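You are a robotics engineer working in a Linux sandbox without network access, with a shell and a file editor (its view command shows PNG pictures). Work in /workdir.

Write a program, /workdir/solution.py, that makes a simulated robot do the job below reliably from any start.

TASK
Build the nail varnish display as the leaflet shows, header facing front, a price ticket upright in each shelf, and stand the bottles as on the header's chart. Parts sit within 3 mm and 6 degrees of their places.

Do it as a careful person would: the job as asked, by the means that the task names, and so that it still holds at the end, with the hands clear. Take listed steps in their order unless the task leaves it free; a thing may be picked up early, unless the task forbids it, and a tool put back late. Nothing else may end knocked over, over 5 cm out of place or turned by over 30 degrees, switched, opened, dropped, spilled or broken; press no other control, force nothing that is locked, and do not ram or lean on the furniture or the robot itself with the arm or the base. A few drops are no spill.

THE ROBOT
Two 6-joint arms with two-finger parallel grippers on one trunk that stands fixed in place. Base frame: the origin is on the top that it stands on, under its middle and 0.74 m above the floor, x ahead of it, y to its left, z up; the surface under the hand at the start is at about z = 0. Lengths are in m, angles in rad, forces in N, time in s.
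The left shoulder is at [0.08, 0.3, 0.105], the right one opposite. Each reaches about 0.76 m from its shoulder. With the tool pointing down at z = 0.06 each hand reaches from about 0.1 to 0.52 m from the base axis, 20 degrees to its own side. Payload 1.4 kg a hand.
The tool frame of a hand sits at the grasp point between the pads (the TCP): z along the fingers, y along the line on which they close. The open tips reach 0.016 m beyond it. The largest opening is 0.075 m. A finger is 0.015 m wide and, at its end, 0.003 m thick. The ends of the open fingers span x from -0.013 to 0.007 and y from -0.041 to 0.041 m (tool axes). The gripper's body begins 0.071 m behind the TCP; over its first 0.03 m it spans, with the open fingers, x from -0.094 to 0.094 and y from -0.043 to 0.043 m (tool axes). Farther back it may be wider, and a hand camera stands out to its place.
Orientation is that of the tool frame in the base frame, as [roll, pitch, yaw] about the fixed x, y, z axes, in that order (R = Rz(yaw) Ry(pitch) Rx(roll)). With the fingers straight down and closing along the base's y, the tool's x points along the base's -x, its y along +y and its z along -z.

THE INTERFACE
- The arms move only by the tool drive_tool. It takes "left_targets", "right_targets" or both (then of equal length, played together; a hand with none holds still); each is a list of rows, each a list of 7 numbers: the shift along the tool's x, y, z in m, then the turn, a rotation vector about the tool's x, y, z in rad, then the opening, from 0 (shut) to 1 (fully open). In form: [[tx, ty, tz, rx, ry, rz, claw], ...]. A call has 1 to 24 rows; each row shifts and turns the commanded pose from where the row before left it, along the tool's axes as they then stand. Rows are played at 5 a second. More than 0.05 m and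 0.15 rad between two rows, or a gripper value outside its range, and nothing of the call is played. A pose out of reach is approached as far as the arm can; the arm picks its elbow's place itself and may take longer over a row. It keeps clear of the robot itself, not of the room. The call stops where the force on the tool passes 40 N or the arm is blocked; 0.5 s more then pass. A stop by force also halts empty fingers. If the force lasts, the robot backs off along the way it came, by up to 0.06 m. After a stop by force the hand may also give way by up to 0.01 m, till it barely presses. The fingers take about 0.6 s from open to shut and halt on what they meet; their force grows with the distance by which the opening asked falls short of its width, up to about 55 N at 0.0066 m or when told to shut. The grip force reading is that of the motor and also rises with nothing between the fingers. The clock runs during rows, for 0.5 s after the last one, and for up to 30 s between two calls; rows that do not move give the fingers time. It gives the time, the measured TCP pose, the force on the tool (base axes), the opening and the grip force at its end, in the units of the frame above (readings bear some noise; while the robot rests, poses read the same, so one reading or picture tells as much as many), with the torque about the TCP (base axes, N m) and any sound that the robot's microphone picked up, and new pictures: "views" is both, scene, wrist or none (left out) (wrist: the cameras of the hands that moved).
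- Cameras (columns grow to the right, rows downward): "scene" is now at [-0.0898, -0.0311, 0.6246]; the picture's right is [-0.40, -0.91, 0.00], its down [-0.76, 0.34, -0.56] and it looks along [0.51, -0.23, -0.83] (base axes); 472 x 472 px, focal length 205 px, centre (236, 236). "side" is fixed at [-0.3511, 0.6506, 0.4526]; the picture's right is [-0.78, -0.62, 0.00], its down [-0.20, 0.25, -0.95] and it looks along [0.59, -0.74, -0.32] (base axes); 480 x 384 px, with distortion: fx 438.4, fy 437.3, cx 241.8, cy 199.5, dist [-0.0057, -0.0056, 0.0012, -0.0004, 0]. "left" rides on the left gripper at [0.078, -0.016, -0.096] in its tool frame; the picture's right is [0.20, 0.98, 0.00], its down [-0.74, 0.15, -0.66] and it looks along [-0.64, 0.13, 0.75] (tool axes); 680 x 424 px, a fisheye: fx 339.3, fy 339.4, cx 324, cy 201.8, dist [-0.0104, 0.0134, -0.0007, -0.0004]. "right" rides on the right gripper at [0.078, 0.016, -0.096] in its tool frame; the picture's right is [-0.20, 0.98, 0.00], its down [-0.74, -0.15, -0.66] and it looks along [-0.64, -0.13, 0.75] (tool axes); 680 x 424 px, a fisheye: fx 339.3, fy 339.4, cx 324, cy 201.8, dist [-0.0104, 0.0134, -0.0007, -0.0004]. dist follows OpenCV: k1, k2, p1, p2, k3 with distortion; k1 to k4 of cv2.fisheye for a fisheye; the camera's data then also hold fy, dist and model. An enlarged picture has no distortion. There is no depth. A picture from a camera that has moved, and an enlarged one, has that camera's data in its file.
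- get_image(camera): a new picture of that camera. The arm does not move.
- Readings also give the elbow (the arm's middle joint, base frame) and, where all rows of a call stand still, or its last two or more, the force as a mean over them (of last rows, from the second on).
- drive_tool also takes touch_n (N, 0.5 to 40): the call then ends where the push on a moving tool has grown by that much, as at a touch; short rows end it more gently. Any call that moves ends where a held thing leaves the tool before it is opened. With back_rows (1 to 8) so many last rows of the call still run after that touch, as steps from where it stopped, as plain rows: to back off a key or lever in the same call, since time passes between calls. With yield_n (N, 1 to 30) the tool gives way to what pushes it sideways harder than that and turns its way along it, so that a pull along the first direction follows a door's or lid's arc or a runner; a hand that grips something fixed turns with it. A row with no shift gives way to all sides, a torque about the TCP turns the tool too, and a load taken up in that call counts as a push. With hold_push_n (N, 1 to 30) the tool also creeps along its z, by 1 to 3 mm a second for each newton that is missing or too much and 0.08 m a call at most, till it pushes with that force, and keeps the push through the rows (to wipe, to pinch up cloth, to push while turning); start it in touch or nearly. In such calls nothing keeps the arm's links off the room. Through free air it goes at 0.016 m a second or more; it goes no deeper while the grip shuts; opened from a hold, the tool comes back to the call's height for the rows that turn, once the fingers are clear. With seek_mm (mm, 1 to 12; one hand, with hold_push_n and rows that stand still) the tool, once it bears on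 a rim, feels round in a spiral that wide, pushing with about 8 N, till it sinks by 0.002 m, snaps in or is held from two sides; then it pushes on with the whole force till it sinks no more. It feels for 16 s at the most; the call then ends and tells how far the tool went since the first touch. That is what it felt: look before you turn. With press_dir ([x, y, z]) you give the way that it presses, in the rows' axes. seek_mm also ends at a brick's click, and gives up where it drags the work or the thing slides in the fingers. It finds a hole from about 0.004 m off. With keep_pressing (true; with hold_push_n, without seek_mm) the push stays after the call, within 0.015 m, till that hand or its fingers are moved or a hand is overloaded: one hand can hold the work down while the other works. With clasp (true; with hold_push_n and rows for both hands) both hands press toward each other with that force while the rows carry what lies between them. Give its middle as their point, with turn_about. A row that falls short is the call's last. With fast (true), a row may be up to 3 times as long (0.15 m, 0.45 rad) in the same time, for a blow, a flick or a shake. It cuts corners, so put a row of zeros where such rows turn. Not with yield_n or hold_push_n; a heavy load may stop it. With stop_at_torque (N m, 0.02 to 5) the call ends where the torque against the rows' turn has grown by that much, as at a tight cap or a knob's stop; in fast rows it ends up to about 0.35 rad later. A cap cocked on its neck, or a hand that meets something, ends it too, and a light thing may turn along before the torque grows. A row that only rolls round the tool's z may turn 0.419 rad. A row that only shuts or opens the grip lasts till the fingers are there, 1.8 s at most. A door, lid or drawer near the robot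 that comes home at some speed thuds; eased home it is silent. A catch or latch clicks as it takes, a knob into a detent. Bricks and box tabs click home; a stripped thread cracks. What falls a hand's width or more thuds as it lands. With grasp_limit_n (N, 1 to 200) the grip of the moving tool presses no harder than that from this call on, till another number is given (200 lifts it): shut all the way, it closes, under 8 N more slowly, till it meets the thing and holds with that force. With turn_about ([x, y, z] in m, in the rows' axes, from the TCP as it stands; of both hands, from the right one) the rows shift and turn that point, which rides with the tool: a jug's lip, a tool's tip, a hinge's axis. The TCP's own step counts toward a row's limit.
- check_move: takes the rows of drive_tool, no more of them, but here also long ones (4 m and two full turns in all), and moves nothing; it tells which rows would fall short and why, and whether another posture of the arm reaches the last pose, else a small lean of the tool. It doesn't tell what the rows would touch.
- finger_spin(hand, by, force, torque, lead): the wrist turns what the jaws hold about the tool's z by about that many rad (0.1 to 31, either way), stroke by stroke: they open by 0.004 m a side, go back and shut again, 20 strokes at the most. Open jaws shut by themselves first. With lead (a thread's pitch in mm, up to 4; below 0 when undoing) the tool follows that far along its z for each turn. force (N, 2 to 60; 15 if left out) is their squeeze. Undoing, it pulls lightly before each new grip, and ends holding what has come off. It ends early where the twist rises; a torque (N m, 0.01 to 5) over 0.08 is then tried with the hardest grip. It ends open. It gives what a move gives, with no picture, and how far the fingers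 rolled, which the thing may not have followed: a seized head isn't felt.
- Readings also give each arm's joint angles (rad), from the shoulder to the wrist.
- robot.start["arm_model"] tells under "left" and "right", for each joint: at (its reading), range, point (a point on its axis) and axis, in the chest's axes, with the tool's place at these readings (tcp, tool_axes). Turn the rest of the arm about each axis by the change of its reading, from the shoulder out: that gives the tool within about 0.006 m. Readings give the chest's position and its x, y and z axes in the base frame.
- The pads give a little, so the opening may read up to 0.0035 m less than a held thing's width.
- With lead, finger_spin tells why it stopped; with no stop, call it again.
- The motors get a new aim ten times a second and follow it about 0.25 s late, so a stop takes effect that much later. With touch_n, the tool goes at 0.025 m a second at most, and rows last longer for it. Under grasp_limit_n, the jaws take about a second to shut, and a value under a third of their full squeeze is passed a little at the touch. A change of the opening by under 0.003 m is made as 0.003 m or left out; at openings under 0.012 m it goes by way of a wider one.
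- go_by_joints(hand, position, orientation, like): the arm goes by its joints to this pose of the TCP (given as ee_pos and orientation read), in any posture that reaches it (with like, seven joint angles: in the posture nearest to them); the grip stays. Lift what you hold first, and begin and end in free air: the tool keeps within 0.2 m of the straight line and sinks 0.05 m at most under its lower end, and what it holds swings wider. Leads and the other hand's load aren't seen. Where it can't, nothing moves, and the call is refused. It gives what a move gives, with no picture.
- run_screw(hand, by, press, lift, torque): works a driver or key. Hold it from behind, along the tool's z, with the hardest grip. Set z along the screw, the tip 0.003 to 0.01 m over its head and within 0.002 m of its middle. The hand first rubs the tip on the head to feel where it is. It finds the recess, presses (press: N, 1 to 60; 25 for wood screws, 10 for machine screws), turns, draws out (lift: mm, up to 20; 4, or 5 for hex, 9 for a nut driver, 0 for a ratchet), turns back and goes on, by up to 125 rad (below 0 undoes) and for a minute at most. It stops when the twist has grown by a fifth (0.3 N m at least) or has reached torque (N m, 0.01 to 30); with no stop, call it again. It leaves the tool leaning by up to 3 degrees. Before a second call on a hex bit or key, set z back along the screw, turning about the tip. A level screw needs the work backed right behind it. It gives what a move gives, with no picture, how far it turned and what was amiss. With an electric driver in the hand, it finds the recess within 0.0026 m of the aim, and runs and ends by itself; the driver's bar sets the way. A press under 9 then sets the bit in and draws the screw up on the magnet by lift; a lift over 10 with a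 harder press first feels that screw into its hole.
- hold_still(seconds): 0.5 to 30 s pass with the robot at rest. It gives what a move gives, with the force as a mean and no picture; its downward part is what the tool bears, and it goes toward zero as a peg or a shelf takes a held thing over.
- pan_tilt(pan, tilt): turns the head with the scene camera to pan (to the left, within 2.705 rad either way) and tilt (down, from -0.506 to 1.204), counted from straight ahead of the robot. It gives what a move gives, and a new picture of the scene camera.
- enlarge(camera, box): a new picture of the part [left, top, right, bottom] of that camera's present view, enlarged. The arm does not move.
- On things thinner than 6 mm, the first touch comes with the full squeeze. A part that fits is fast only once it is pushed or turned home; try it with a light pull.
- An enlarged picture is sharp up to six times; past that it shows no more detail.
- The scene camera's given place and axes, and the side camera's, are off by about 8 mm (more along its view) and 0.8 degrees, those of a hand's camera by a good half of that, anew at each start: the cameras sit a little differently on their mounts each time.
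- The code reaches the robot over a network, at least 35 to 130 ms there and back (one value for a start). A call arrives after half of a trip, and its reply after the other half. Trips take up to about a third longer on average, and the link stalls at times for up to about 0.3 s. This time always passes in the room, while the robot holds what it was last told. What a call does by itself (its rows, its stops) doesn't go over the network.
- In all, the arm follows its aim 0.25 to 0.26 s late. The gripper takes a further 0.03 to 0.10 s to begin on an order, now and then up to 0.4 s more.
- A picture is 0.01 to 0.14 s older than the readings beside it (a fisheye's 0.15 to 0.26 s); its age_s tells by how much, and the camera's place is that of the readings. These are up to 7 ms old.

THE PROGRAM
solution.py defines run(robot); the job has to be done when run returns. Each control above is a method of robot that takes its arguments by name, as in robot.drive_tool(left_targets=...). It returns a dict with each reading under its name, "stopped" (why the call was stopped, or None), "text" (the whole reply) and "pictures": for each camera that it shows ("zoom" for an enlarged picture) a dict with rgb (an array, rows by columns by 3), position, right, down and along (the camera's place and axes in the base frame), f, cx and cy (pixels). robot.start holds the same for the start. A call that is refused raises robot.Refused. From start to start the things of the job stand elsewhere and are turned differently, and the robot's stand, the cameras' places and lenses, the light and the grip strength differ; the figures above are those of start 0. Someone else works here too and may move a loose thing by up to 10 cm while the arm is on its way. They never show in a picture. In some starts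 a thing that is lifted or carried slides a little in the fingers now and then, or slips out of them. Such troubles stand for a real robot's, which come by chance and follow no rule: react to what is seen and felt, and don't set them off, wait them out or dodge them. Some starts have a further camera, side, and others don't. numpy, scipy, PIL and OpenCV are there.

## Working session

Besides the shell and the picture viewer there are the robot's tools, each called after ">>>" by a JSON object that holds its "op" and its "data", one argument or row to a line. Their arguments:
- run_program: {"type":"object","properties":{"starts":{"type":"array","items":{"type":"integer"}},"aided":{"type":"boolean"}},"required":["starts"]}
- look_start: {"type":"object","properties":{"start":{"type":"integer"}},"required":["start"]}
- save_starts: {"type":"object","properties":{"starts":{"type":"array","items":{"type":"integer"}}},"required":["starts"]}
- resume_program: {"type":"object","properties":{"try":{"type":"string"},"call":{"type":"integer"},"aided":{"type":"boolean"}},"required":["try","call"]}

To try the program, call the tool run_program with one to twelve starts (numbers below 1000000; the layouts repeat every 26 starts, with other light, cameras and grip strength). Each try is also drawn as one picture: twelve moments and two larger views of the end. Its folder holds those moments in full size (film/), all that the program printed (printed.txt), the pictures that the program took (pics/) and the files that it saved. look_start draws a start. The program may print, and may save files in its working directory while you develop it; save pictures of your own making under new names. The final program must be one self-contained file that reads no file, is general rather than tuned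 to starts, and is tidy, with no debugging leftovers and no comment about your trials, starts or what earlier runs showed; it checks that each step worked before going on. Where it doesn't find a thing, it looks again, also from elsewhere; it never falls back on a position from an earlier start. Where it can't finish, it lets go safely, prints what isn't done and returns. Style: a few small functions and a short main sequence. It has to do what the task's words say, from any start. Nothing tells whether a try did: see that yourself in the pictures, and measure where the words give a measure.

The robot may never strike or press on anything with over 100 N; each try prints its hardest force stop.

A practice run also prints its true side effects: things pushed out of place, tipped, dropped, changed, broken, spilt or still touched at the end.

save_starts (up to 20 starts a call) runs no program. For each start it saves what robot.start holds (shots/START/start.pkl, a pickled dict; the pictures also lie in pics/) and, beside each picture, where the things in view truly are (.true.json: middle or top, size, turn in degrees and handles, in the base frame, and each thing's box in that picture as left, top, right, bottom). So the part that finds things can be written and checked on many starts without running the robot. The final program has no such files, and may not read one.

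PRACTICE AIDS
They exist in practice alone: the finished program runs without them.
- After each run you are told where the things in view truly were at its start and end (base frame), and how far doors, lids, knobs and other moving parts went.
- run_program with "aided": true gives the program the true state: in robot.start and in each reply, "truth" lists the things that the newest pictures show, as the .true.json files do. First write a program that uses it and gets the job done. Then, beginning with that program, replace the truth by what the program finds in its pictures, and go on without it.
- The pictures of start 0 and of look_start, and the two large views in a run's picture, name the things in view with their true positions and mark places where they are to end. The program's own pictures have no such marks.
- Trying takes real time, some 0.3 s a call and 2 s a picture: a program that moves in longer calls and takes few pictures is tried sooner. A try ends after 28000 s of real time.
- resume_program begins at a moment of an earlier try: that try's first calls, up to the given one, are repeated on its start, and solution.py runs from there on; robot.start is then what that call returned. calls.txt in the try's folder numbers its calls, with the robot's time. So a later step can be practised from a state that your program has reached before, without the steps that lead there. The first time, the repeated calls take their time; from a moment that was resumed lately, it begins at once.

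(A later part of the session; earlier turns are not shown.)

>>> {"op": "run_program", "data": {
  "starts": [208,209,211,212,213,215,222,229],
  "aided": true
}}

```text
start 208: the program ran to its end; ended at 1480 s after 957 calls; force stops 0; side effects: none; picture: runs/041_start208/film.png
truly, at the start (base frame, m): black display base middle [0.393, -0.201, 0.013], turned -102.0 degrees; purple stepped side middle [0.425, -0.385, 0.062], turned -82.0 degrees; purple stepped side middle [0.433, -0.44, 0.062], turned -82.0 degrees; white shelf bar middle [0.173, 0.124, 0.008], turned -158.0 degrees; white shelf bar middle [0.099, -0.14, 0.008], turned -52.0 degrees; white shelf bar middle [0.401, 0.06, 0.008], turned -76.0 degrees; pink header card middle [0.536, -0.007, 0.074], turned -96.0 degrees; yellow price ticket middle [0.364, -0.518, 0.023], turned -104.0 degrees; yellow price ticket middle [0.413, -0.53, 0.023], turned -104.0 degrees; yellow price ticket middle [0.461, -0.541, 0.023], turned -104.0 degrees; red nail varnish middle [0.176, -0.35, 0.033], turned -105.0 degrees; pink nail varnish middle [0.128, -0.396, 0.033], turned 103.0 degrees; orange nail varnish middle [0.265, -0.487, 0.033], turned -86.0 degrees; yellow nail varnish middle [0.252, -0.281, 0.033], turned -73.0 degrees; green nail varnish middle [0.23, -0.332, 0.033], turned -85.0 degrees; teal nail varnish middle [0.306, -0.561, 0.033], turned -38.0 degrees
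truly, at the end (base frame, m): black display base middle [0.393, -0.201, 0.013], turned -102.0 degrees; purple stepped side middle [0.407, -0.132, 0.063], turned -102.0 degrees; purple stepped side middle [0.379, -0.269, 0.063], turned -102.0 degrees; white shelf bar middle [0.338, -0.189, 0.039], turned -101.0 degrees; white shelf bar middle [0.429, -0.207, 0.095], turned -101.0 degrees; white shelf bar middle [0.384, -0.199, 0.067], turned -101.0 degrees; pink header card middle [0.461, -0.214, 0.159], turned -101.0 degrees; yellow price ticket middle [0.414, -0.204, 0.108], turned 79.0 degrees; yellow price ticket middle [0.369, -0.196, 0.081], turned -101.0 degrees; yellow price ticket middle [0.323, -0.185, 0.053], turned -101.0 degrees; red nail varnish middle [0.351, -0.151, 0.069], turned -22.0 degrees; pink nail varnish middle [0.345, -0.189, 0.069], turned -127.0 degrees; orange nail varnish middle [0.338, -0.229, 0.069], turned -2.0 degrees; yellow nail varnish middle [0.398, -0.162, 0.097], turned -65.0 degrees; green nail varnish middle [0.39, -0.2, 0.097], turned -40.0 degrees; teal nail varnish middle [0.382, -0.24, 0.097], turned 48.0 degrees

start 209: the program ran to its end; ended at 1569 s after 997 calls; force stops 0; side effects: none; picture: runs/041_start209/film.png
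truly, at the start (base frame, m): black display base middle [0.247, -0.011, 0.013], turned 2.0 degrees; purple stepped side middle [0.414, -0.15, 0.062], turned -91.0 degrees; purple stepped side middle [0.413, -0.206, 0.062], turned -91.0 degrees; white shelf bar middle [0.426, -0.009, 0.008], turned 66.0 degrees; white shelf bar middle [0.329, 0.237, 0.008], turned -84.0 degrees; white shelf bar middle [0.413, 0.242, 0.008], turned -91.0 degrees; pink header card middle [0.524, 0.226, 0.074], turned -91.0 degrees; yellow price ticket middle [0.356, -0.356, 0.023], turned -97.0 degrees; yellow price ticket middle [0.406, -0.362, 0.023], turned -97.0 degrees; yellow price ticket middle [0.455, -0.369, 0.023], turned -97.0 degrees; red nail varnish middle [0.301, -0.264, 0.033], turned 61.0 degrees; pink nail varnish middle [0.155, -0.179, 0.033], turned -95.0 degrees; orange nail varnish middle [0.207, -0.377, 0.033], turned -156.0 degrees; yellow nail varnish middle [0.281, -0.151, 0.033], turned -82.0 degrees; green nail varnish middle [0.198, -0.151, 0.033], turned -101.0 degrees; teal nail varnish middle [0.186, -0.307, 0.033], turned -103.0 degrees
truly, at the end (base frame, m): black display base middle [0.247, -0.011, 0.013], turned 2.0 degrees; purple stepped side middle [0.317, -0.008, 0.063], turned 2.0 degrees; purple stepped side middle [0.177, -0.013, 0.063], turned 2.0 degrees; white shelf bar middle [0.248, -0.066, 0.039], turned 2.0 degrees; white shelf bar middle [0.247, -0.021, 0.067], turned 2.0 degrees; white shelf bar middle [0.246, 0.026, 0.095], turned 2.0 degrees; pink header card middle [0.244, 0.059, 0.159], turned 2.0 degrees; yellow price ticket middle [0.248, -0.036, 0.081], turned 2.0 degrees; yellow price ticket middle [0.247, 0.011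, 0.109], turned 2.0 degrees; yellow price ticket middle [0.248, -0.081, 0.053], turned 2.0 degrees; red nail varnish middle [0.209, -0.06, 0.069], turned 126.0 degrees; pink nail varnish middle [0.249, -0.059, 0.069], turned -11.0 degrees; orange nail varnish middle [0.289, -0.057, 0.069], turned 4.0 degrees; yellow nail varnish middle [0.207, -0.016, 0.097], turned 2.0 degrees; green nail varnish middle [0.248, -0.014, 0.097], turned -27.0 degrees; teal nail varnish middle [0.287, -0.013, 0.097], turned 128.0 degrees

start 211: the program ran to its end; ended at 769 s after 451 calls; force stops 0; side effects: none; picture: runs/041_start211/film.png
truly, at the start (base frame, m): black display base middle [0.373, 0.11, 0.013], turned -89.0 degrees; purple stepped side middle [0.423, -0.054, 0.062], turned -95.0 degrees; purple stepped side middle [0.418, -0.11, 0.062], turned -95.0 degrees; white shelf bar middle [0.188, 0.299, 0.008], turned 101.0 degrees; white shelf bar middle [0.292, 0.339, 0.008], turned -81.0 degrees; white shelf bar middle [0.384, 0.344, 0.008], turned -101.0 degrees; pink header card middle [0.524, 0.29, 0.074], turned -113.0 degrees; yellow price ticket middle [0.402, -0.248, 0.023], turned -51.0 degrees; yellow price ticket middle [0.441, -0.217, 0.023], turned -51.0 degrees; yellow price ticket middle [0.48, -0.185, 0.023], turned -51.0 degrees; red nail varnish middle [0.194, -0.09, 0.033], turned -106.0 degrees; pink nail varnish middle [0.157, -0.028, 0.033], turned 135.0 degrees; orange nail varnish middle [0.254, -0.282, 0.033], turned -112.0 degrees; yellow nail varnish middle [0.193, 0.032, 0.033], turned -105.0 degrees; green nail varnish middle [0.265, -0.02, 0.033], turned -108.0 degrees; teal nail varnish middle [0.196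, -0.154, 0.033], turned -100.0 degrees
truly, at the end (base frame, m): black display base middle [0.353, 0.094, 0.013], turned -109.0 degrees; purple stepped side middle [0.376, 0.16, 0.063], turned -109.0 degrees; purple stepped side middle [0.329, 0.028, 0.063], turned -109.0 degrees; white shelf bar middle [0.386, 0.082, 0.095], turned -109.0 degrees; white shelf bar middle [0.3, 0.112, 0.039], turned -109.0 degrees; white shelf bar middle [0.344, 0.097, 0.067], turned -110.0 degrees; pink header card middle [0.541, 0.326, 0.073], turned -113.0 degrees; yellow price ticket middle [0.402, -0.248, 0.023], turned -51.0 degrees; yellow price ticket middle [0.441, -0.217, 0.023], turned -51.0 degrees; yellow price ticket middle [0.48, -0.185, 0.023], turned -51.0 degrees; red nail varnish middle [0.194, -0.09, 0.033], turned -106.0 degrees; pink nail varnish middle [0.157, -0.028, 0.033], turned 135.0 degrees; orange nail varnish middle [0.254, -0.282, 0.033], turned -112.0 degrees; yellow nail varnish middle [0.186, 0.141, 0.033], turned -141.0 degrees; green nail varnish middle [0.265, -0.02, 0.033], turned -108.0 degrees; teal nail varnish middle [0.196, -0.154, 0.033], turned -100.0 degrees

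start 212: the program ran to its end; ended at 1539 s after 1019 calls; force stops 0; side effects: none; picture: runs/041_start212/film.png
truly, at the start (base frame, m): black display base middle [0.405, -0.224, 0.013], turned -91.0 degrees; purple stepped side middle [0.424, -0.369, 0.062], turned -98.0 degrees; purple stepped side middle [0.417, -0.425, 0.062], turned -98.0 degrees; white shelf bar middle [0.14, -0.143, 0.008], turned 7.0 degrees; white shelf bar middle [0.21, -0.001, 0.008], turned 150.0 degrees; white shelf bar middle [0.366, -0.011, 0.008], turned -102.0 degrees; pink header card middle [0.586, -0.044, 0.074], turned -72.0 degrees; yellow price ticket middle [0.38, -0.538, 0.023], turned -98.0 degrees; yellow price ticket middle [0.43, -0.545, 0.023], turned -98.0 degrees; yellow price ticket middle [0.479, -0.552, 0.023], turned -98.0 degrees; red nail varnish middle [0.307, -0.478, 0.033], turned -95.0 degrees; pink nail varnish middle [0.166, -0.39, 0.033], turned -69.0 degrees; orange nail varnish middle [0.195, -0.58, 0.033], turned -123.0 degrees; yellow nail varnish middle [0.211, -0.308, 0.033], turned -101.0 degrees; green nail varnish middle [0.271, -0.269, 0.033], turned -83.0 degrees; teal nail varnish middle [0.184, -0.513, 0.033], turned -63.0 degrees
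truly, at the end (base frame, m): black display base middle [0.405, -0.224, 0.013], turned -91.0 degrees; purple stepped side middle [0.407, -0.154, 0.063], turned -91.0 degrees; purple stepped side middle [0.404, -0.294, 0.063], turned -91.0 degrees; white shelf bar middle [0.443, -0.225, 0.095], turned -91.0 degrees; white shelf bar middle [0.397, -0.224, 0.067], turned -91.0 degrees; white shelf bar middle [0.35, -0.223, 0.039], turned -92.0 degrees; pink header card middle [0.476, -0.225, 0.159], turned -91.0 degrees; yellow price ticket middle [0.426, -0.224, 0.109], turned -91.0 degrees; yellow price ticket middle [0.381, -0.222, 0.081], turned 89.0 degrees; yellow price ticket middle [0.335, -0.223, 0.053], turned 88.0 degrees; red nail varnish middle [0.358, -0.183, 0.069], turned -34.0 degrees; pink nail varnish middle [0.357, -0.223, 0.069], turned -79.0 degrees; orange nail varnish middle [0.356, -0.263, 0.069], turned -47.0 degrees; yellow nail varnish middle [0.404, -0.183, 0.097], turned -150.0 degrees; green nail varnish middle [0.402, -0.224, 0.097], turned -51.0 degrees; teal nail varnish middle [0.402, -0.263, 0.097], turned 56.0 degrees

start 213: the program ran to its end; ended at 1369 s after 859 calls; force stops 0; side effects: none; picture: runs/041_start213/film.png
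truly, at the start (base frame, m): black display base middle [0.252, -0.122, 0.013], turned 11.0 degrees; purple stepped side middle [0.416, -0.271, 0.062], turned -98.0 degrees; purple stepped side middle [0.409, -0.327, 0.062], turned -98.0 degrees; white shelf bar middle [0.203, 0.163, 0.008], turned 110.0 degrees; white shelf bar middle [0.487, -0.079, 0.008], turned 144.0 degrees; white shelf bar middle [0.353, 0.158, 0.008], turned -73.0 degrees; pink header card middle [0.521, 0.131, 0.074], turned -75.0 degrees; yellow price ticket middle [0.351, -0.457, 0.023], turned -83.0 degrees; yellow price ticket middle [0.401, -0.451, 0.023], turned -83.0 degrees; yellow price ticket middle [0.45, -0.445, 0.023], turned -83.0 degrees; red nail varnish middle [0.187, -0.359, 0.033], turned -38.0 degrees; pink nail varnish middle [0.149, -0.305, 0.033], turned -90.0 degrees; orange nail varnish middle [0.216, -0.474, 0.033], turned 66.0 degrees; yellow nail varnish middle [0.292, -0.257, 0.033], turned -94.0 degrees; green nail varnish middle [0.222, -0.267, 0.033], turned 91.0 degrees; teal nail varnish middle [0.389, -0.388, 0.033], turned -102.0 degrees
truly, at the end (base frame, m): black display base middle [0.255, -0.107, 0.013], turned -2.0 degrees; purple stepped side middle [0.325, -0.11, 0.063], turned -2.0 degrees; purple stepped side middle [0.185, -0.105, 0.063], turned -2.0 degrees; white shelf bar middle [0.253, -0.164, 0.039], turned -2.0 degrees; white shelf bar middle [0.254, -0.117, 0.067], turned -2.0 degrees; white shelf bar middle [0.257, -0.071, 0.095], turned -1.0 degrees; pink header card middle [0.258, -0.036, 0.159], turned -2.0 degrees; yellow price ticket middle [0.257, -0.088, 0.109], turned -1.0 degrees; yellow price ticket middle [0.253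, -0.132, 0.081], turned -3.0 degrees; yellow price ticket middle [0.252, -0.179, 0.053], turned -2.0 degrees; red nail varnish middle [0.213, -0.157, 0.069], turned -49.0 degrees; pink nail varnish middle [0.149, -0.305, 0.033], turned -90.0 degrees; orange nail varnish middle [0.216, -0.474, 0.033], turned 66.0 degrees; yellow nail varnish middle [0.215, -0.109, 0.097], turned -5.0 degrees; green nail varnish middle [0.255, -0.11, 0.097], turned 127.0 degrees; teal nail varnish middle [0.294, -0.111, 0.097], turned 40.0 degrees

start 215: the program ran to its end; ended at 1947 s after 1057 calls; force stops 0; side effects: none; picture: runs/041_start215/film.png
truly, at the start (base frame, m): black display base middle [0.379, -0.126, 0.013], turned -88.0 degrees; purple stepped side middle [0.427, -0.267, 0.062], turned -90.0 degrees; purple stepped side middle [0.426, -0.323, 0.062], turned -90.0 degrees; white shelf bar middle [0.122, -0.117, 0.008], turned -43.0 degrees; white shelf bar middle [0.169, 0.12, 0.008], turned -172.0 degrees; white shelf bar middle [0.382, 0.127, 0.008], turned 118.0 degrees; pink header card middle [0.528, -0.005, 0.074], turned -92.0 degrees; yellow price ticket middle [0.349, -0.44, 0.023], turned -106.0 degrees; yellow price ticket middle [0.397, -0.453, 0.023], turned -106.0 degrees; yellow price ticket middle [0.446, -0.467, 0.023], turned -106.0 degrees; red nail varnish middle [0.182, -0.34, 0.033], turned -86.0 degrees; pink nail varnish middle [0.313, -0.357, 0.033], turned -64.0 degrees; orange nail varnish middle [0.181, -0.426, 0.033], turned -54.0 degrees; yellow nail varnish middle [0.238, -0.197, 0.033], turned -85.0 degrees; green nail varnish middle [0.271, -0.255, 0.033], turned -97.0 degrees; teal nail varnish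 middle [0.298, -0.423, 0.033], turned -174.0 degrees
truly, at the end (base frame, m): black display base middle [0.385, -0.121, 0.013], turned -83.0 degrees; purple stepped side middle [0.375, -0.052, 0.063], turned -83.0 degrees; purple stepped side middle [0.394, -0.19, 0.063], turned -83.0 degrees; white shelf bar middle [0.122, -0.117, 0.008], turned -43.0 degrees; white shelf bar middle [0.169, 0.12, 0.008], turned -172.0 degrees; white shelf bar middle [0.382, 0.127, 0.008], turned 118.0 degrees; pink header card middle [0.528, -0.005, 0.074], turned -92.0 degrees; yellow price ticket middle [0.349, -0.44, 0.023], turned -106.0 degrees; yellow price ticket middle [0.397, -0.453, 0.023], turned -106.0 degrees; yellow price ticket middle [0.446, -0.467, 0.023], turned -106.0 degrees; red nail varnish middle [0.182, -0.34, 0.033], turned -86.0 degrees; pink nail varnish middle [0.313, -0.357, 0.033], turned -64.0 degrees; orange nail varnish middle [0.181, -0.426, 0.033], turned -54.0 degrees; yellow nail varnish middle [0.238, -0.197, 0.033], turned -85.0 degrees; green nail varnish middle [0.271, -0.255, 0.033], turned -97.0 degrees; teal nail varnish middle [0.298, -0.423, 0.033], turned -174.0 degrees

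start 222: the program ran to its end; ended at 1752 s after 1122 calls; force stops 0; side effects: none; picture: runs/041_start222/film.png
truly, at the start (base frame, m): black display base middle [0.375, -0.329, 0.013], turned -178.0 degrees; purple stepped side middle [0.418, -0.464, 0.062], turned -87.0 degrees; purple stepped side middle [0.421, -0.52, 0.062], turned -87.0 degrees; white shelf bar middle [0.193, -0.16, 0.008], turned -153.0 degrees; white shelf bar middle [0.339, -0.093, 0.008], turned -92.0 degrees; white shelf bar middle [0.408, 0.024, 0.008], turned 86.0 degrees; pink header card middle [0.545, -0.165, 0.074], turned -56.0 degrees; yellow price ticket middle [0.398, -0.61, 0.023], turned -116.0 degrees; yellow price ticket middle [0.443, -0.632, 0.023], turned -116.0 degrees; yellow price ticket middle [0.488, -0.654, 0.023], turned -116.0 degrees; red nail varnish middle [0.304, -0.57, 0.033], turned -170.0 degrees; pink nail varnish middle [0.113, -0.498, 0.033], turned -96.0 degrees; orange nail varnish middle [0.125, -0.668, 0.033], turned 103.0 degrees; yellow nail varnish middle [0.184, -0.364, 0.033], turned -96.0 degrees; green nail varnish middle [0.258, -0.449, 0.033], turned -95.0 degrees; teal nail varnish middle [0.262, -0.557, 0.033], turned -85.0 degrees
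truly, at the end (base frame, m): black display base middle [0.407, -0.274, 0.013], turned -66.0 degrees; purple stepped side middle [0.379, -0.211, 0.063], turned -66.0 degrees; purple stepped side middle [0.436, -0.338, 0.063], turned -66.0 degrees; white shelf bar middle [0.441, -0.259, 0.095], turned -66.0 degrees; white shelf bar middle [0.357, -0.297, 0.039], turned -66.0 degrees; white shelf bar middle [0.399, -0.279, 0.067], turned -66.0 degrees; pink header card middle [0.471, -0.246, 0.159], turned -66.0 degrees; yellow price ticket middle [0.425, -0.265, 0.109], turned -66.0 degrees; yellow price ticket middle [0.385, -0.284, 0.081], turned -66.0 degrees; yellow price ticket middle [0.343, -0.305, 0.053], turned -66.0 degrees; red nail varnish middle [0.347, -0.259, 0.069], turned -91.0 degrees; pink nail varnish middle [0.364, -0.295, 0.069], turned 32.0 degrees; orange nail varnish middle [0.38, -0.331, 0.069], turned -146.0 degrees; yellow nail varnish middle [0.389, -0.24, 0.097], turned -6.0 degrees; green nail varnish middle [0.406, -0.277, 0.097], turned -21.0 degrees; teal nail varnish middle [0.422, -0.313, 0.097], turned -35.0 degrees

start 229: the program ran to its end; ended at 862 s after 520 calls; force stops 0; side effects: none; picture: runs/041_start229/film.png
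truly, at the start (base frame, m): black display base middle [0.411, -0.209, 0.013], turned 72.0 degrees; purple stepped side middle [0.429, -0.371, 0.062], turned -86.0 degrees; purple stepped side middle [0.433, -0.427, 0.062], turned -86.0 degrees; white shelf bar middle [0.225, -0.025, 0.008], turned -87.0 degrees; white shelf bar middle [0.35, 0.091, 0.008], turned -134.0 degrees; white shelf bar middle [0.104, -0.134, 0.008], turned -59.0 degrees; pink header card middle [0.545, 0.011, 0.074], turned -87.0 degrees; yellow price ticket middle [0.38, -0.558, 0.023], turned -72.0 degrees; yellow price ticket middle [0.428, -0.543, 0.023], turned -72.0 degrees; yellow price ticket middle [0.476, -0.528, 0.023], turned -72.0 degrees; red nail varnish middle [0.295, -0.473, 0.033], turned -57.0 degrees; pink nail varnish middle [0.187, -0.373, 0.033], turned -75.0 degrees; orange nail varnish middle [0.224, -0.595, 0.033], turned -75.0 degrees; yellow nail varnish middle [0.251, -0.234, 0.033], turned -58.0 degrees; green nail varnish middle [0.242, -0.361, 0.033], turned 134.0 degrees; teal nail varnish middle [0.181, -0.52, 0.033], turned -92.0 degrees
truly, at the end (base frame, m): black display base middle [0.39, -0.149, 0.013], turned -141.0 degrees; purple stepped side middle [0.336, -0.194, 0.063], turned -141.0 degrees; purple stepped side middle [0.444, -0.105, 0.063], turned -141.0 degrees; white shelf bar middle [0.413, -0.177, 0.095], turned -140.0 degrees; white shelf bar middle [0.384, -0.142, 0.067], turned -141.0 degrees; white shelf bar middle [0.356, -0.106, 0.039], turned -140.0 degrees; pink header card middle [0.542, 0.048, 0.073], turned -88.0 degrees; yellow price ticket middle [0.38, -0.558, 0.023], turned -72.0 degrees; yellow price ticket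 middle [0.428, -0.543, 0.023], turned -72.0 degrees; yellow price ticket middle [0.476, -0.528, 0.023], turned -72.0 degrees; red nail varnish middle [0.295, -0.473, 0.033], turned -57.0 degrees; pink nail varnish middle [0.187, -0.373, 0.033], turned -75.0 degrees; orange nail varnish middle [0.224, -0.595, 0.033], turned -75.0 degrees; yellow nail varnish middle [0.251, -0.234, 0.033], turned -58.0 degrees; green nail varnish middle [0.242, -0.361, 0.033], turned 134.0 degrees; teal nail varnish middle [0.181, -0.52, 0.033], turned -92.0 degrees
```

```bash
cd /workdir; python3 sumr.py 041 7
```

```text
== 208 (L0) real 1536 sim 1480 si:14,9 sh:7,12,7 he:9 ti:12,27,22 bo:7,7,7,7,7,7,7,7,7
     c345 T grab fingers missed header
== 209 (L1) real 1700 sim 1568 si:9,14 sh:7,7,7 he:46!,19 ti:7,12,12 bo:7,16,7,16,21,7,16,16,7
     c486 T grab ticket is not where it was
     c493 T grab ticket is not where it was
== 211 (L3) real 1101 sim 768 bo:7 si:9,14 sh:7,7,7
     c89 aside-base
     c113 aside-bottle
     c151 aside-base
     c421 T grab fingers missed header
     c442 T grab fingers missed header
     ... 5 more
     c447 PRINT Stopped: header is not where it was
     c451 PRINT Not done: header 1, ticket 1, ticket 2, ticket 3, bottle 1, bott
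== 212 (L4) real 1739 sim 1539 si:14,14 sh:12,7,7 he:47!,46 ti:7,12,27 bo:7,7,7,7,16,7,16,7,16
== 213 (L5) real 3210 sim 1369 si:9,9 sh:7,7,7 he:9 ti:7,7,12 bo:16,7,7,7,12,16,16
     c85 aside-base
     c486 T grab ticket is not where it was
     c855 T next_move no way to move bottle
     c855 T next_move no way to move bottle
     c855 T next_move no way to move bottle
     ... 4 more
     c855 PRINT Stopped: no way to move bottle
     c859 PRINT Not done: bottle 8, bottle 9
== 215 (L7) real 1726 sim 1947 si:9,14
     c259 LOST ticket ticket ticket
     c295 T refresh not found: side, ticket
     c310 LOST ticket ticket ticket
     c424 T refresh not found: side, ticket
     c439 LOST ticket ticket ticket
     ... 13 more
     c1055 PRINT Stopped: not found: side, ticket
     c1057 PRINT Not done: side 2, shelf 1, shelf 2, shelf 3, header 1, ticket 1,
== 222 (L14) real 2110 sim 1752 sh:56,7,7,7 si:9,18 he:46!,9 ti:27,12,7 bo:7,7,7,7,7,7,16,7,7
     c118 aside-shelf
     c205 aside-base
     c691 T grab ticket is not where it was
== 229 (L21) real 1112 sim 862 si:41,9 sh:7,7,12
     c101 aside-base
     c240 T grab fingers missed side
     c436 T grab fingers missed header
     c441 T grab header is not where it was
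     c464 T grab fingers missed header
     ... 4 more
     c518 PRINT Stopped: fingers missed header
     c520 PRINT Not done: header 1, ticket 1, ticket 2, ticket 3, bottle 1, bott
```

```bash
cd /workdir; wc -l src/*.py; cat solution.py; ls runs | tail -20
```

```text
  153 src/1_geometry.py
  145 src/2_parts.py
  227 src/3_vision.py
  232 src/4_arm.py
  366 src/5_world.py
  357 src/6_planner.py
  197 src/7_skills.py
  162 src/8_job.py
 1839 total
import sys
sys.path.insert(0,"/workdir")
from dev import *
def run(robot): dev_run(robot)
030_start203
030_start205
031_start190
032_start190
033_start205
034_start205
035_start205
036_start205
037_start205
038_start205
039_start205
040_start205
041_start208
041_start209
041_start211
041_start212
041_start213
041_start215
041_start222
041_start229
```

```bash
cd /workdir; cat src/1_geometry.py src/2_parts.py
```

```text
"""Builds the nail varnish display: sides, shelves, header, tickets, then the bottles.

Parts are found by fitting their known outlines to enlarged pictures. The display's base
also serves as the target on which arms and cameras are calibrated. Poses are 4x4 matrices
in the robot's base frame; the parts' drawings are in mm.
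"""
import copy
import re
from contextlib import suppress

import cv2
import numpy as np
from scipy import ndimage
from scipy.linalg import block_diag
from scipy.optimize import least_squares, linear_sum_assignment
from scipy.spatial.transform import Rotation

MM, DEG = 1e-3, np.pi / 180
X, Y, Z = np.eye(3)
NO_BOXES = np.zeros((0, 15))
RANDOM = np.random.default_rng(0)


class Trouble(Exception):
    """A step did not work out; it may be tried again."""


# ---------------------------------------------------------------- geometry

def unit(v):
    return v / (np.linalg.norm(v, axis=-1, keepdims=True) + 1e-12)


def frame(place=(0, 0, 0), turn=(0, 0, 0)):
    """The pose, or poses, at a place with a rotation vector."""
    place, turn = np.broadcast_arrays(np.asarray(place, float), np.asarray(turn, float))
    pose = np.zeros(place.shape[:-1] + (4, 4))
    pose[..., :3, :3] = Rotation.from_rotvec(turn.reshape(-1, 3).copy()).as_matrix().reshape(place.shape + (3,))
    pose[..., :3, 3], pose[..., 3, 3] = place, 1
    return pose


def twist(x):
    return frame(x[..., :3], x[..., 3:])


def inv(pose):
    return np.linalg.inv(pose)


def offset(a, b):
    """Shift and turn from pose a to pose b, in a's axes."""
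    step = inv(a) @ b
    return np.r_[step[:3, 3], Rotation.from_matrix(step[:3, :3]).as_rotvec()]


def apply(pose, points):
    return np.asarray(points) @ np.swapaxes(pose[..., :3, :3], -1, -2) + (pose[..., None, :3, 3] if pose.ndim > 2 else pose[:3, 3])


def restated(covariance, pose):
    """A covariance of small shifts and turns, carried from a pose's own axes to those that the pose is given in."""
    axes = pose[:3, :3]
    carry = np.block([[axes, np.cross(pose[:3, 3], axes.T).T], [0 * axes, axes]])
    return carry @ covariance @ carry.T


def yaw_of(pose):
    return np.arctan2(pose[1, 0], pose[0, 0])


def distance(a, b):
    return np.linalg.norm(a[..., :3, 3] - b[..., :3, 3], axis=-1)


def raised(pose, height):
    return frame(Z * height) @ pose


def backed(tool, way):
    return tool @ frame(-Z * way)


def grid(*axes):
    """All combinations of the given values, one to a row."""
    return np.stack(np.meshgrid(*axes, indexing='ij'), -1).reshape(-1, len(axes)).astype(float)


def span(reach, step):
    return np.arange(-int(reach / step), int(reach / step) + 1) * step


def pointing(places, heading, tilt, lean=0):
    """Tool poses: fingers down, tipped by tilt toward the heading and by lean sideways."""
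    heading, tilt, lean = (np.asarray(a, float)[..., None] for a in (heading, tilt, lean))
    return frame(places, Z * heading) @ frame(turn=X * lean) @ frame(turn=Y * (np.pi - tilt))


def boxes_of(spans):
    """Boxes (rows of centre, half size and axes) from x0, x1, y0, y1, z0, z1 in mm."""
    spans = np.reshape(spans, (-1, 3, 2)) * MM
    return np.c_[spans.mean(2), abs(spans[..., 1] - spans[..., 0]) / 2, np.tile(np.eye(3).ravel(), (len(spans), 1))]


def placed(boxes, pose):
    return np.c_[apply(pose, boxes[:, :3]), boxes[:, 3:6], (pose[:3, :3] @ boxes[:, 6:].reshape(-1, 3, 3)).reshape(-1, 9)]


def in_box_axes(points, boxes):
    """Points (..., 3) as seen from each box: (..., boxes, 3)."""
    axes = boxes[:, 6:].reshape(-1, 3, 3)
    local = points @ np.hstack(axes) - np.einsum('ki,kij->kj', boxes[:, :3], axes).ravel()
    return local.reshape(points.shape[:-1] + (len(boxes), 3))


def in_batches(function, points):
    """Applies a function to many points, some thousands at a time."""
    flat = points.reshape(-1, 3)
    return np.concatenate([function(some) for some in np.array_split(flat, len(flat) // 3000 + 1)]).reshape(points.shape[:-1])


def box_distance(points, boxes):
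    """Distance from each point to the nearest box."""
    def measure(some):
        outside = np.maximum(abs(in_box_axes(some, boxes)) - boxes[:, 3:6], 0)
        return np.sqrt(np.einsum('...i,...i', outside, outside).min(-1))

    return in_batches(measure, points) if len(boxes) else np.ones(points.shape[:-1])


def behind_boxes(eye, points, boxes, grow):
    def hidden(some):
        start, half = in_box_axes(eye, boxes), boxes[:, 3:6] + grow
        ray = in_box_axes(some, boxes) - start + 1e-12
        a, b = (-half - start) / ray, (half - start) / ray
        enter, leave = np.minimum(a, b).max(-1), np.maximum(a, b).min(-1)
        return ((enter < leave) & (enter < 1) & (leave > 0)).any(1)

    return in_batches(hidden, points) if len(boxes) else np.zeros(points.shape[:-1], bool)


def behind_balls(eye, points, balls, grow):
    """Balls are rows of centre and radius; those round the eye itself hide nothing."""
    def hidden(some):
        ray, centre = some - eye, balls[:, :3] - eye
        along, length = ray @ centre.T, (ray ** 2).sum(1)[:, None]
        share = np.clip(along / length, 0, 1)
        return ((centre ** 2).sum(1) - 2 * share * along + share ** 2 * length < (balls[:, 3] + grow) ** 2).any(1)

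    balls = balls[np.linalg.norm(balls[:, :3] - eye, axis=1) > balls[:, 3] + 10 * MM]
    return in_batches(hidden, points)


# ---------------------------------------------------------------- the parts

class Shape:
    """A part's drawing: edges to look for and how crisp they are, boxes that it fills, points that show its colour."""

    def __init__(self, tint, tinted, holder=(), crisp=1.):
        self.tint, self.tinted, self.holder, self.crisp = tint, np.array(tinted) * MM, boxes_of(holder), crisp
        self.edges, self.boxes, self.balls = np.zeros((0, 13)), NO_BOXES, np.zeros((0, 4))

    def edge(self, a, b, face, other_face, rounding=0):
        a, b = np.array(a, float), np.array(b, float)
        count = max(1, int(np.linalg.norm(b - a) / 2))
        rest = np.r_[unit(b - a), face, other_face, rounding * MM]
        self.edges = np.vstack([self.edges] + [np.r_[(a + (b - a) * (k + .5) / count) * MM, rest] for k in range(count)])

    def mark(self, points, face):
            self.edge(a, b, face, face)

    def prism(self, outline, axis, low, high, rounding=0):
        """An anticlockwise outline drawn out along an axis; a third number thins that corner."""
        def corner(point, level):
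            return np.insert(np.array(point[:2], float), axis, np.sign(level) * point[2] / 2 if point[2:] else level)

        def outward(a, b):
            return unit(np.insert([b[1] - a[1], a[0] - b[0]], axis, 0.))

        for before, a, b in zip(outline[-1:] + outline, outline, outline[1:] + outline[:1]):
            for level, face in ((high, np.eye(3)[axis]), (low, -np.eye(3)[axis])):
                self.edge(corner(a, level), corner(b, level), face, outward(a, b), rounding)
            if (a[0] - before[0]) * (b[1] - a[1]) > (a[1] - before[1]) * (b[0] - a[0]):
                self.edge(corner(a, low), corner(a, high), outward(before, a), outward(a, b), rounding)

    def fill(self, *spans):
        box = boxes_of(spans)[0]
        radius = box[3:6].min()
        counts = np.ceil(2 * (box[3:6] - radius) / max(radius, 14 * MM)).astype(int) + 1
        centres = box[:3] + grid(*(np.linspace(-h, h, n) for h, n in zip(box[3:6] - radius, counts)))
        self.boxes = np.vstack([self.boxes, box])
        self.balls = np.vstack([self.balls, np.c_[centres, np.full(len(centres), radius)]])

    def block(self, x0, x1, y0, y1, z0, z1, rounding=0):
        self.fill(x0, x1, y0, y1, z0, z1)
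        self.prism([(x0, y0), (x1, y0), (x1, y1), (x0, y1)], 2, z0, z1, rounding)


def rectangle(x, y, half_x, half_y, z):
    return [(x + i * half_x, y + j * half_y, z) for i, j in ((-1, -1), (1, -1), (1, 1), (-1, 1), (-1, -1))]


def arc(x, y, z, radius, start=0, end=360, pieces=24):
    return [(x + radius * np.cos(a), y + radius * np.sin(a), z) for a in np.linspace(start, end, pieces + 1) * DEG]


def base_shape():
    shape = Shape('pink', grid((-40, -20, 0, 20, 40), (-77,), (6,)))
    shape.block(-94.9, 94.9, -86.9, 86.9, 0, 6, 1.3)
    for x in (-70, 70):
        for wall, cap in ((-7.2, -83.7), (3, 79.7)):
            shape.block(x + wall, x + wall + 4.2, -79.7, 79.7, 6, 24.1, 1.3)
            shape.block(x - 7.2, x + 7.2, cap, cap + 4, 6, 24.8, 1.3)
    shape.mark(rectangle(0, -77.05, 50, 9.05, 6.45), Z)
    return shape


def side_shape():
    shape = Shape('purple', [(0, y, z) for y, top in ((-74, 22), (-50, 31), (-28, 48), (-4, 59), (18, 76), (42, 87), (75, 108))
                             for z in np.linspace(21, top, top // 25 + 1)], (-28, 28, -64, 64, -6, 18), .83)
    outline = [(-79, 2.5), (-76.5, 0), (76.5, 0), (79, 2.5), (79, 112), (73.1, 112), (71.5, 110.4), (71.5, 92),
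               (67.5, 92), (67.5, 110.4), (65.9, 112), (60, 112)]
    for back, front, tab, z in ((60, 13, 42, 80), (13, -33, -4, 52), (-33, -79, -50, 24)):
        outline += [(back, z), (tab + 7, z), (tab + 7, z + 6.2), (tab + 4.5, z + 11.2, 2), (tab - 4.5, z + 11.2, 2),
                    (tab - 7, z + 6.2), (tab - 7, z), (front, z)]
        shape.fill(-2.5, 2.5, front, back, 0, z)
        shape.fill(-2, 2, tab - 6, tab + 6, z, z + 11)
    shape.fill(-2.5, 2.5, 60, 79, 0, 92)
    for y in (60, 71.5):
        shape.fill(-2.5, 2.5, y, y + 7.5, 92, 112)
    shape.prism(outline, 0, -2.5, 2.5)
    return shape


def shelf_shape():
    shape = Shape('white', grid((-80, -58, -20, 20, 58, 80), (-8, 16), (16,)))
    shape.block(-86, 86, -21.5, 21.5, 0, 16)
    shape.mark(rectangle(0, -15.5, 25.9, 1.7, 16), Z)
    for x in (-70, 70):
        shape.mark(rectangle(x, 6, 3.2, 7.7, 16), Z)
    for x in (-40, 0, 40):
        shape.mark(arc(x, 6, 14.8, 12.65, pieces=36), Z)
    return shape


def header_shape():
    shape = Shape('pink', [*grid((-75, -35, 5, 40, 75), [0], (40, 65)), *grid((-75, -57, -39, -21), [0], (79, 127))],
                  (-53, 53, -18, 18, -6, 20))
    outline = [(-86, 0)]
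    for x in (-70, 70):
        outline += [(x - 5.8, 0), (x - 3.3, 2.5), (x - 3.3, 8), (x + 3.3, 8), (x + 3.3, 2.5), (x + 5.8, 0)]
    shape.prism(outline + [(86, 0), (86, 129.6), (80.6, 135), (-80.6, 135), (-86, 129.6)], 1, -1.5, 1.5)
    shape.fill(-86, 86, -1.5, 1.5, 0, 135)
    for outline in [rectangle(48, 102.15, 30, 26.15, 0)] + [arc(x, z, 0, 7.2, pieces=16) for x, _, z in CHART / MM]:
        shape.mark([(x, -1.6, z) for x, z, _ in outline], -Y)
    return shape


def ticket_shape():
    shape = Shape('yellow', grid((-20, 0, 20), (0,), (17, 30)), (-17, 17, -25, 25, -6, 12))
    shape.prism([(-25, 2.4), (-22.6, 0), (22.6, 0), (25, 2.4), (25, 33.5), (-25, 33.5)], 1, -1, 1)
    shape.fill(-25, 25, -1, 1, 0, 33.5)
    return shape


def bottle_shape():
    """Drawn as it looks from its -y side; it is turned to face each camera."""
    shape = Shape('any', [(0, 0, 50)], crisp=.93)
    lines = [arc(0, 0, 65.5, 7.14, 0, 180, 12), arc(0, 0, 66, 5.87), arc(0, 0, 37.6, 7.27, 195, 345, 10),
             arc(0, 0, 2.2, 11.8, 180, 360, 14), arc(0, 0, 30.9, 12, 0, 40, 4), arc(0, 0, 30.9, 12, 140, 180, 4)]
    for way in (-1, 1):
        lines += [[(way * 7.27, 0, 39), (way * 7.14, 0, 65)], [(way * 12, 0, 3), (way * 12, 0, 30)]]
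    for line in lines:
        shape.mark(line, (0, -.6, .8))
    shape.fill(-11, 11, -11, 11, 0, 37)
    shape.fill(-7, 7, -7, 7, 37, 66)
    return shape


# The chart's dots on the header, and the seats on the base in the leaflet's order: bottles from the back row on.
CHART = np.array([(x, -1.6, z) for z in (118.2, 102, 85.8) for x in (30, 48, 66)]) * MM
SHELVES = [(0, -56, 30), (0, -10, 58), (0, 36, 86)]
SEATS = {'side': [(-70, 0, 6), (70, 0, 6)], 'shelf': SHELVES, 'header': [(0, 69.5, 90)],
         'ticket': [(0, y - 15.5, z + 6) for _, y, z in SHELVES[::-1]],
         'bottle': [(x, y + 6, z + 6) for _, y, z in SHELVES[::-1] for x in (-40, 0, 40)]}
SEATS = {kind: frame(np.array(places) * MM) for kind, places in SEATS.items()}
SHAPES = {'base': base_shape(), 'side': side_shape(), 'shelf': shelf_shape(), 'header': header_shape(),
          'ticket': ticket_shape(), 'bottle': bottle_shape()}
COUNTS = {'base': 1, **{kind: len(seats) for kind, seats in SEATS.items()}}
STEPS = [(kind, number) for kind in SEATS for number in range(COUNTS[kind])]
VARNISH = np.vstack([grid((-3, 3), (-3, 3), [66]), grid((-5, 0, 5), [-11.5], (12, 20, 27))]) * MM  # where a bottle shows its colour


def rest_height(kind):
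    return 6 * MM if len(SHAPES[kind].holder) else 0
```

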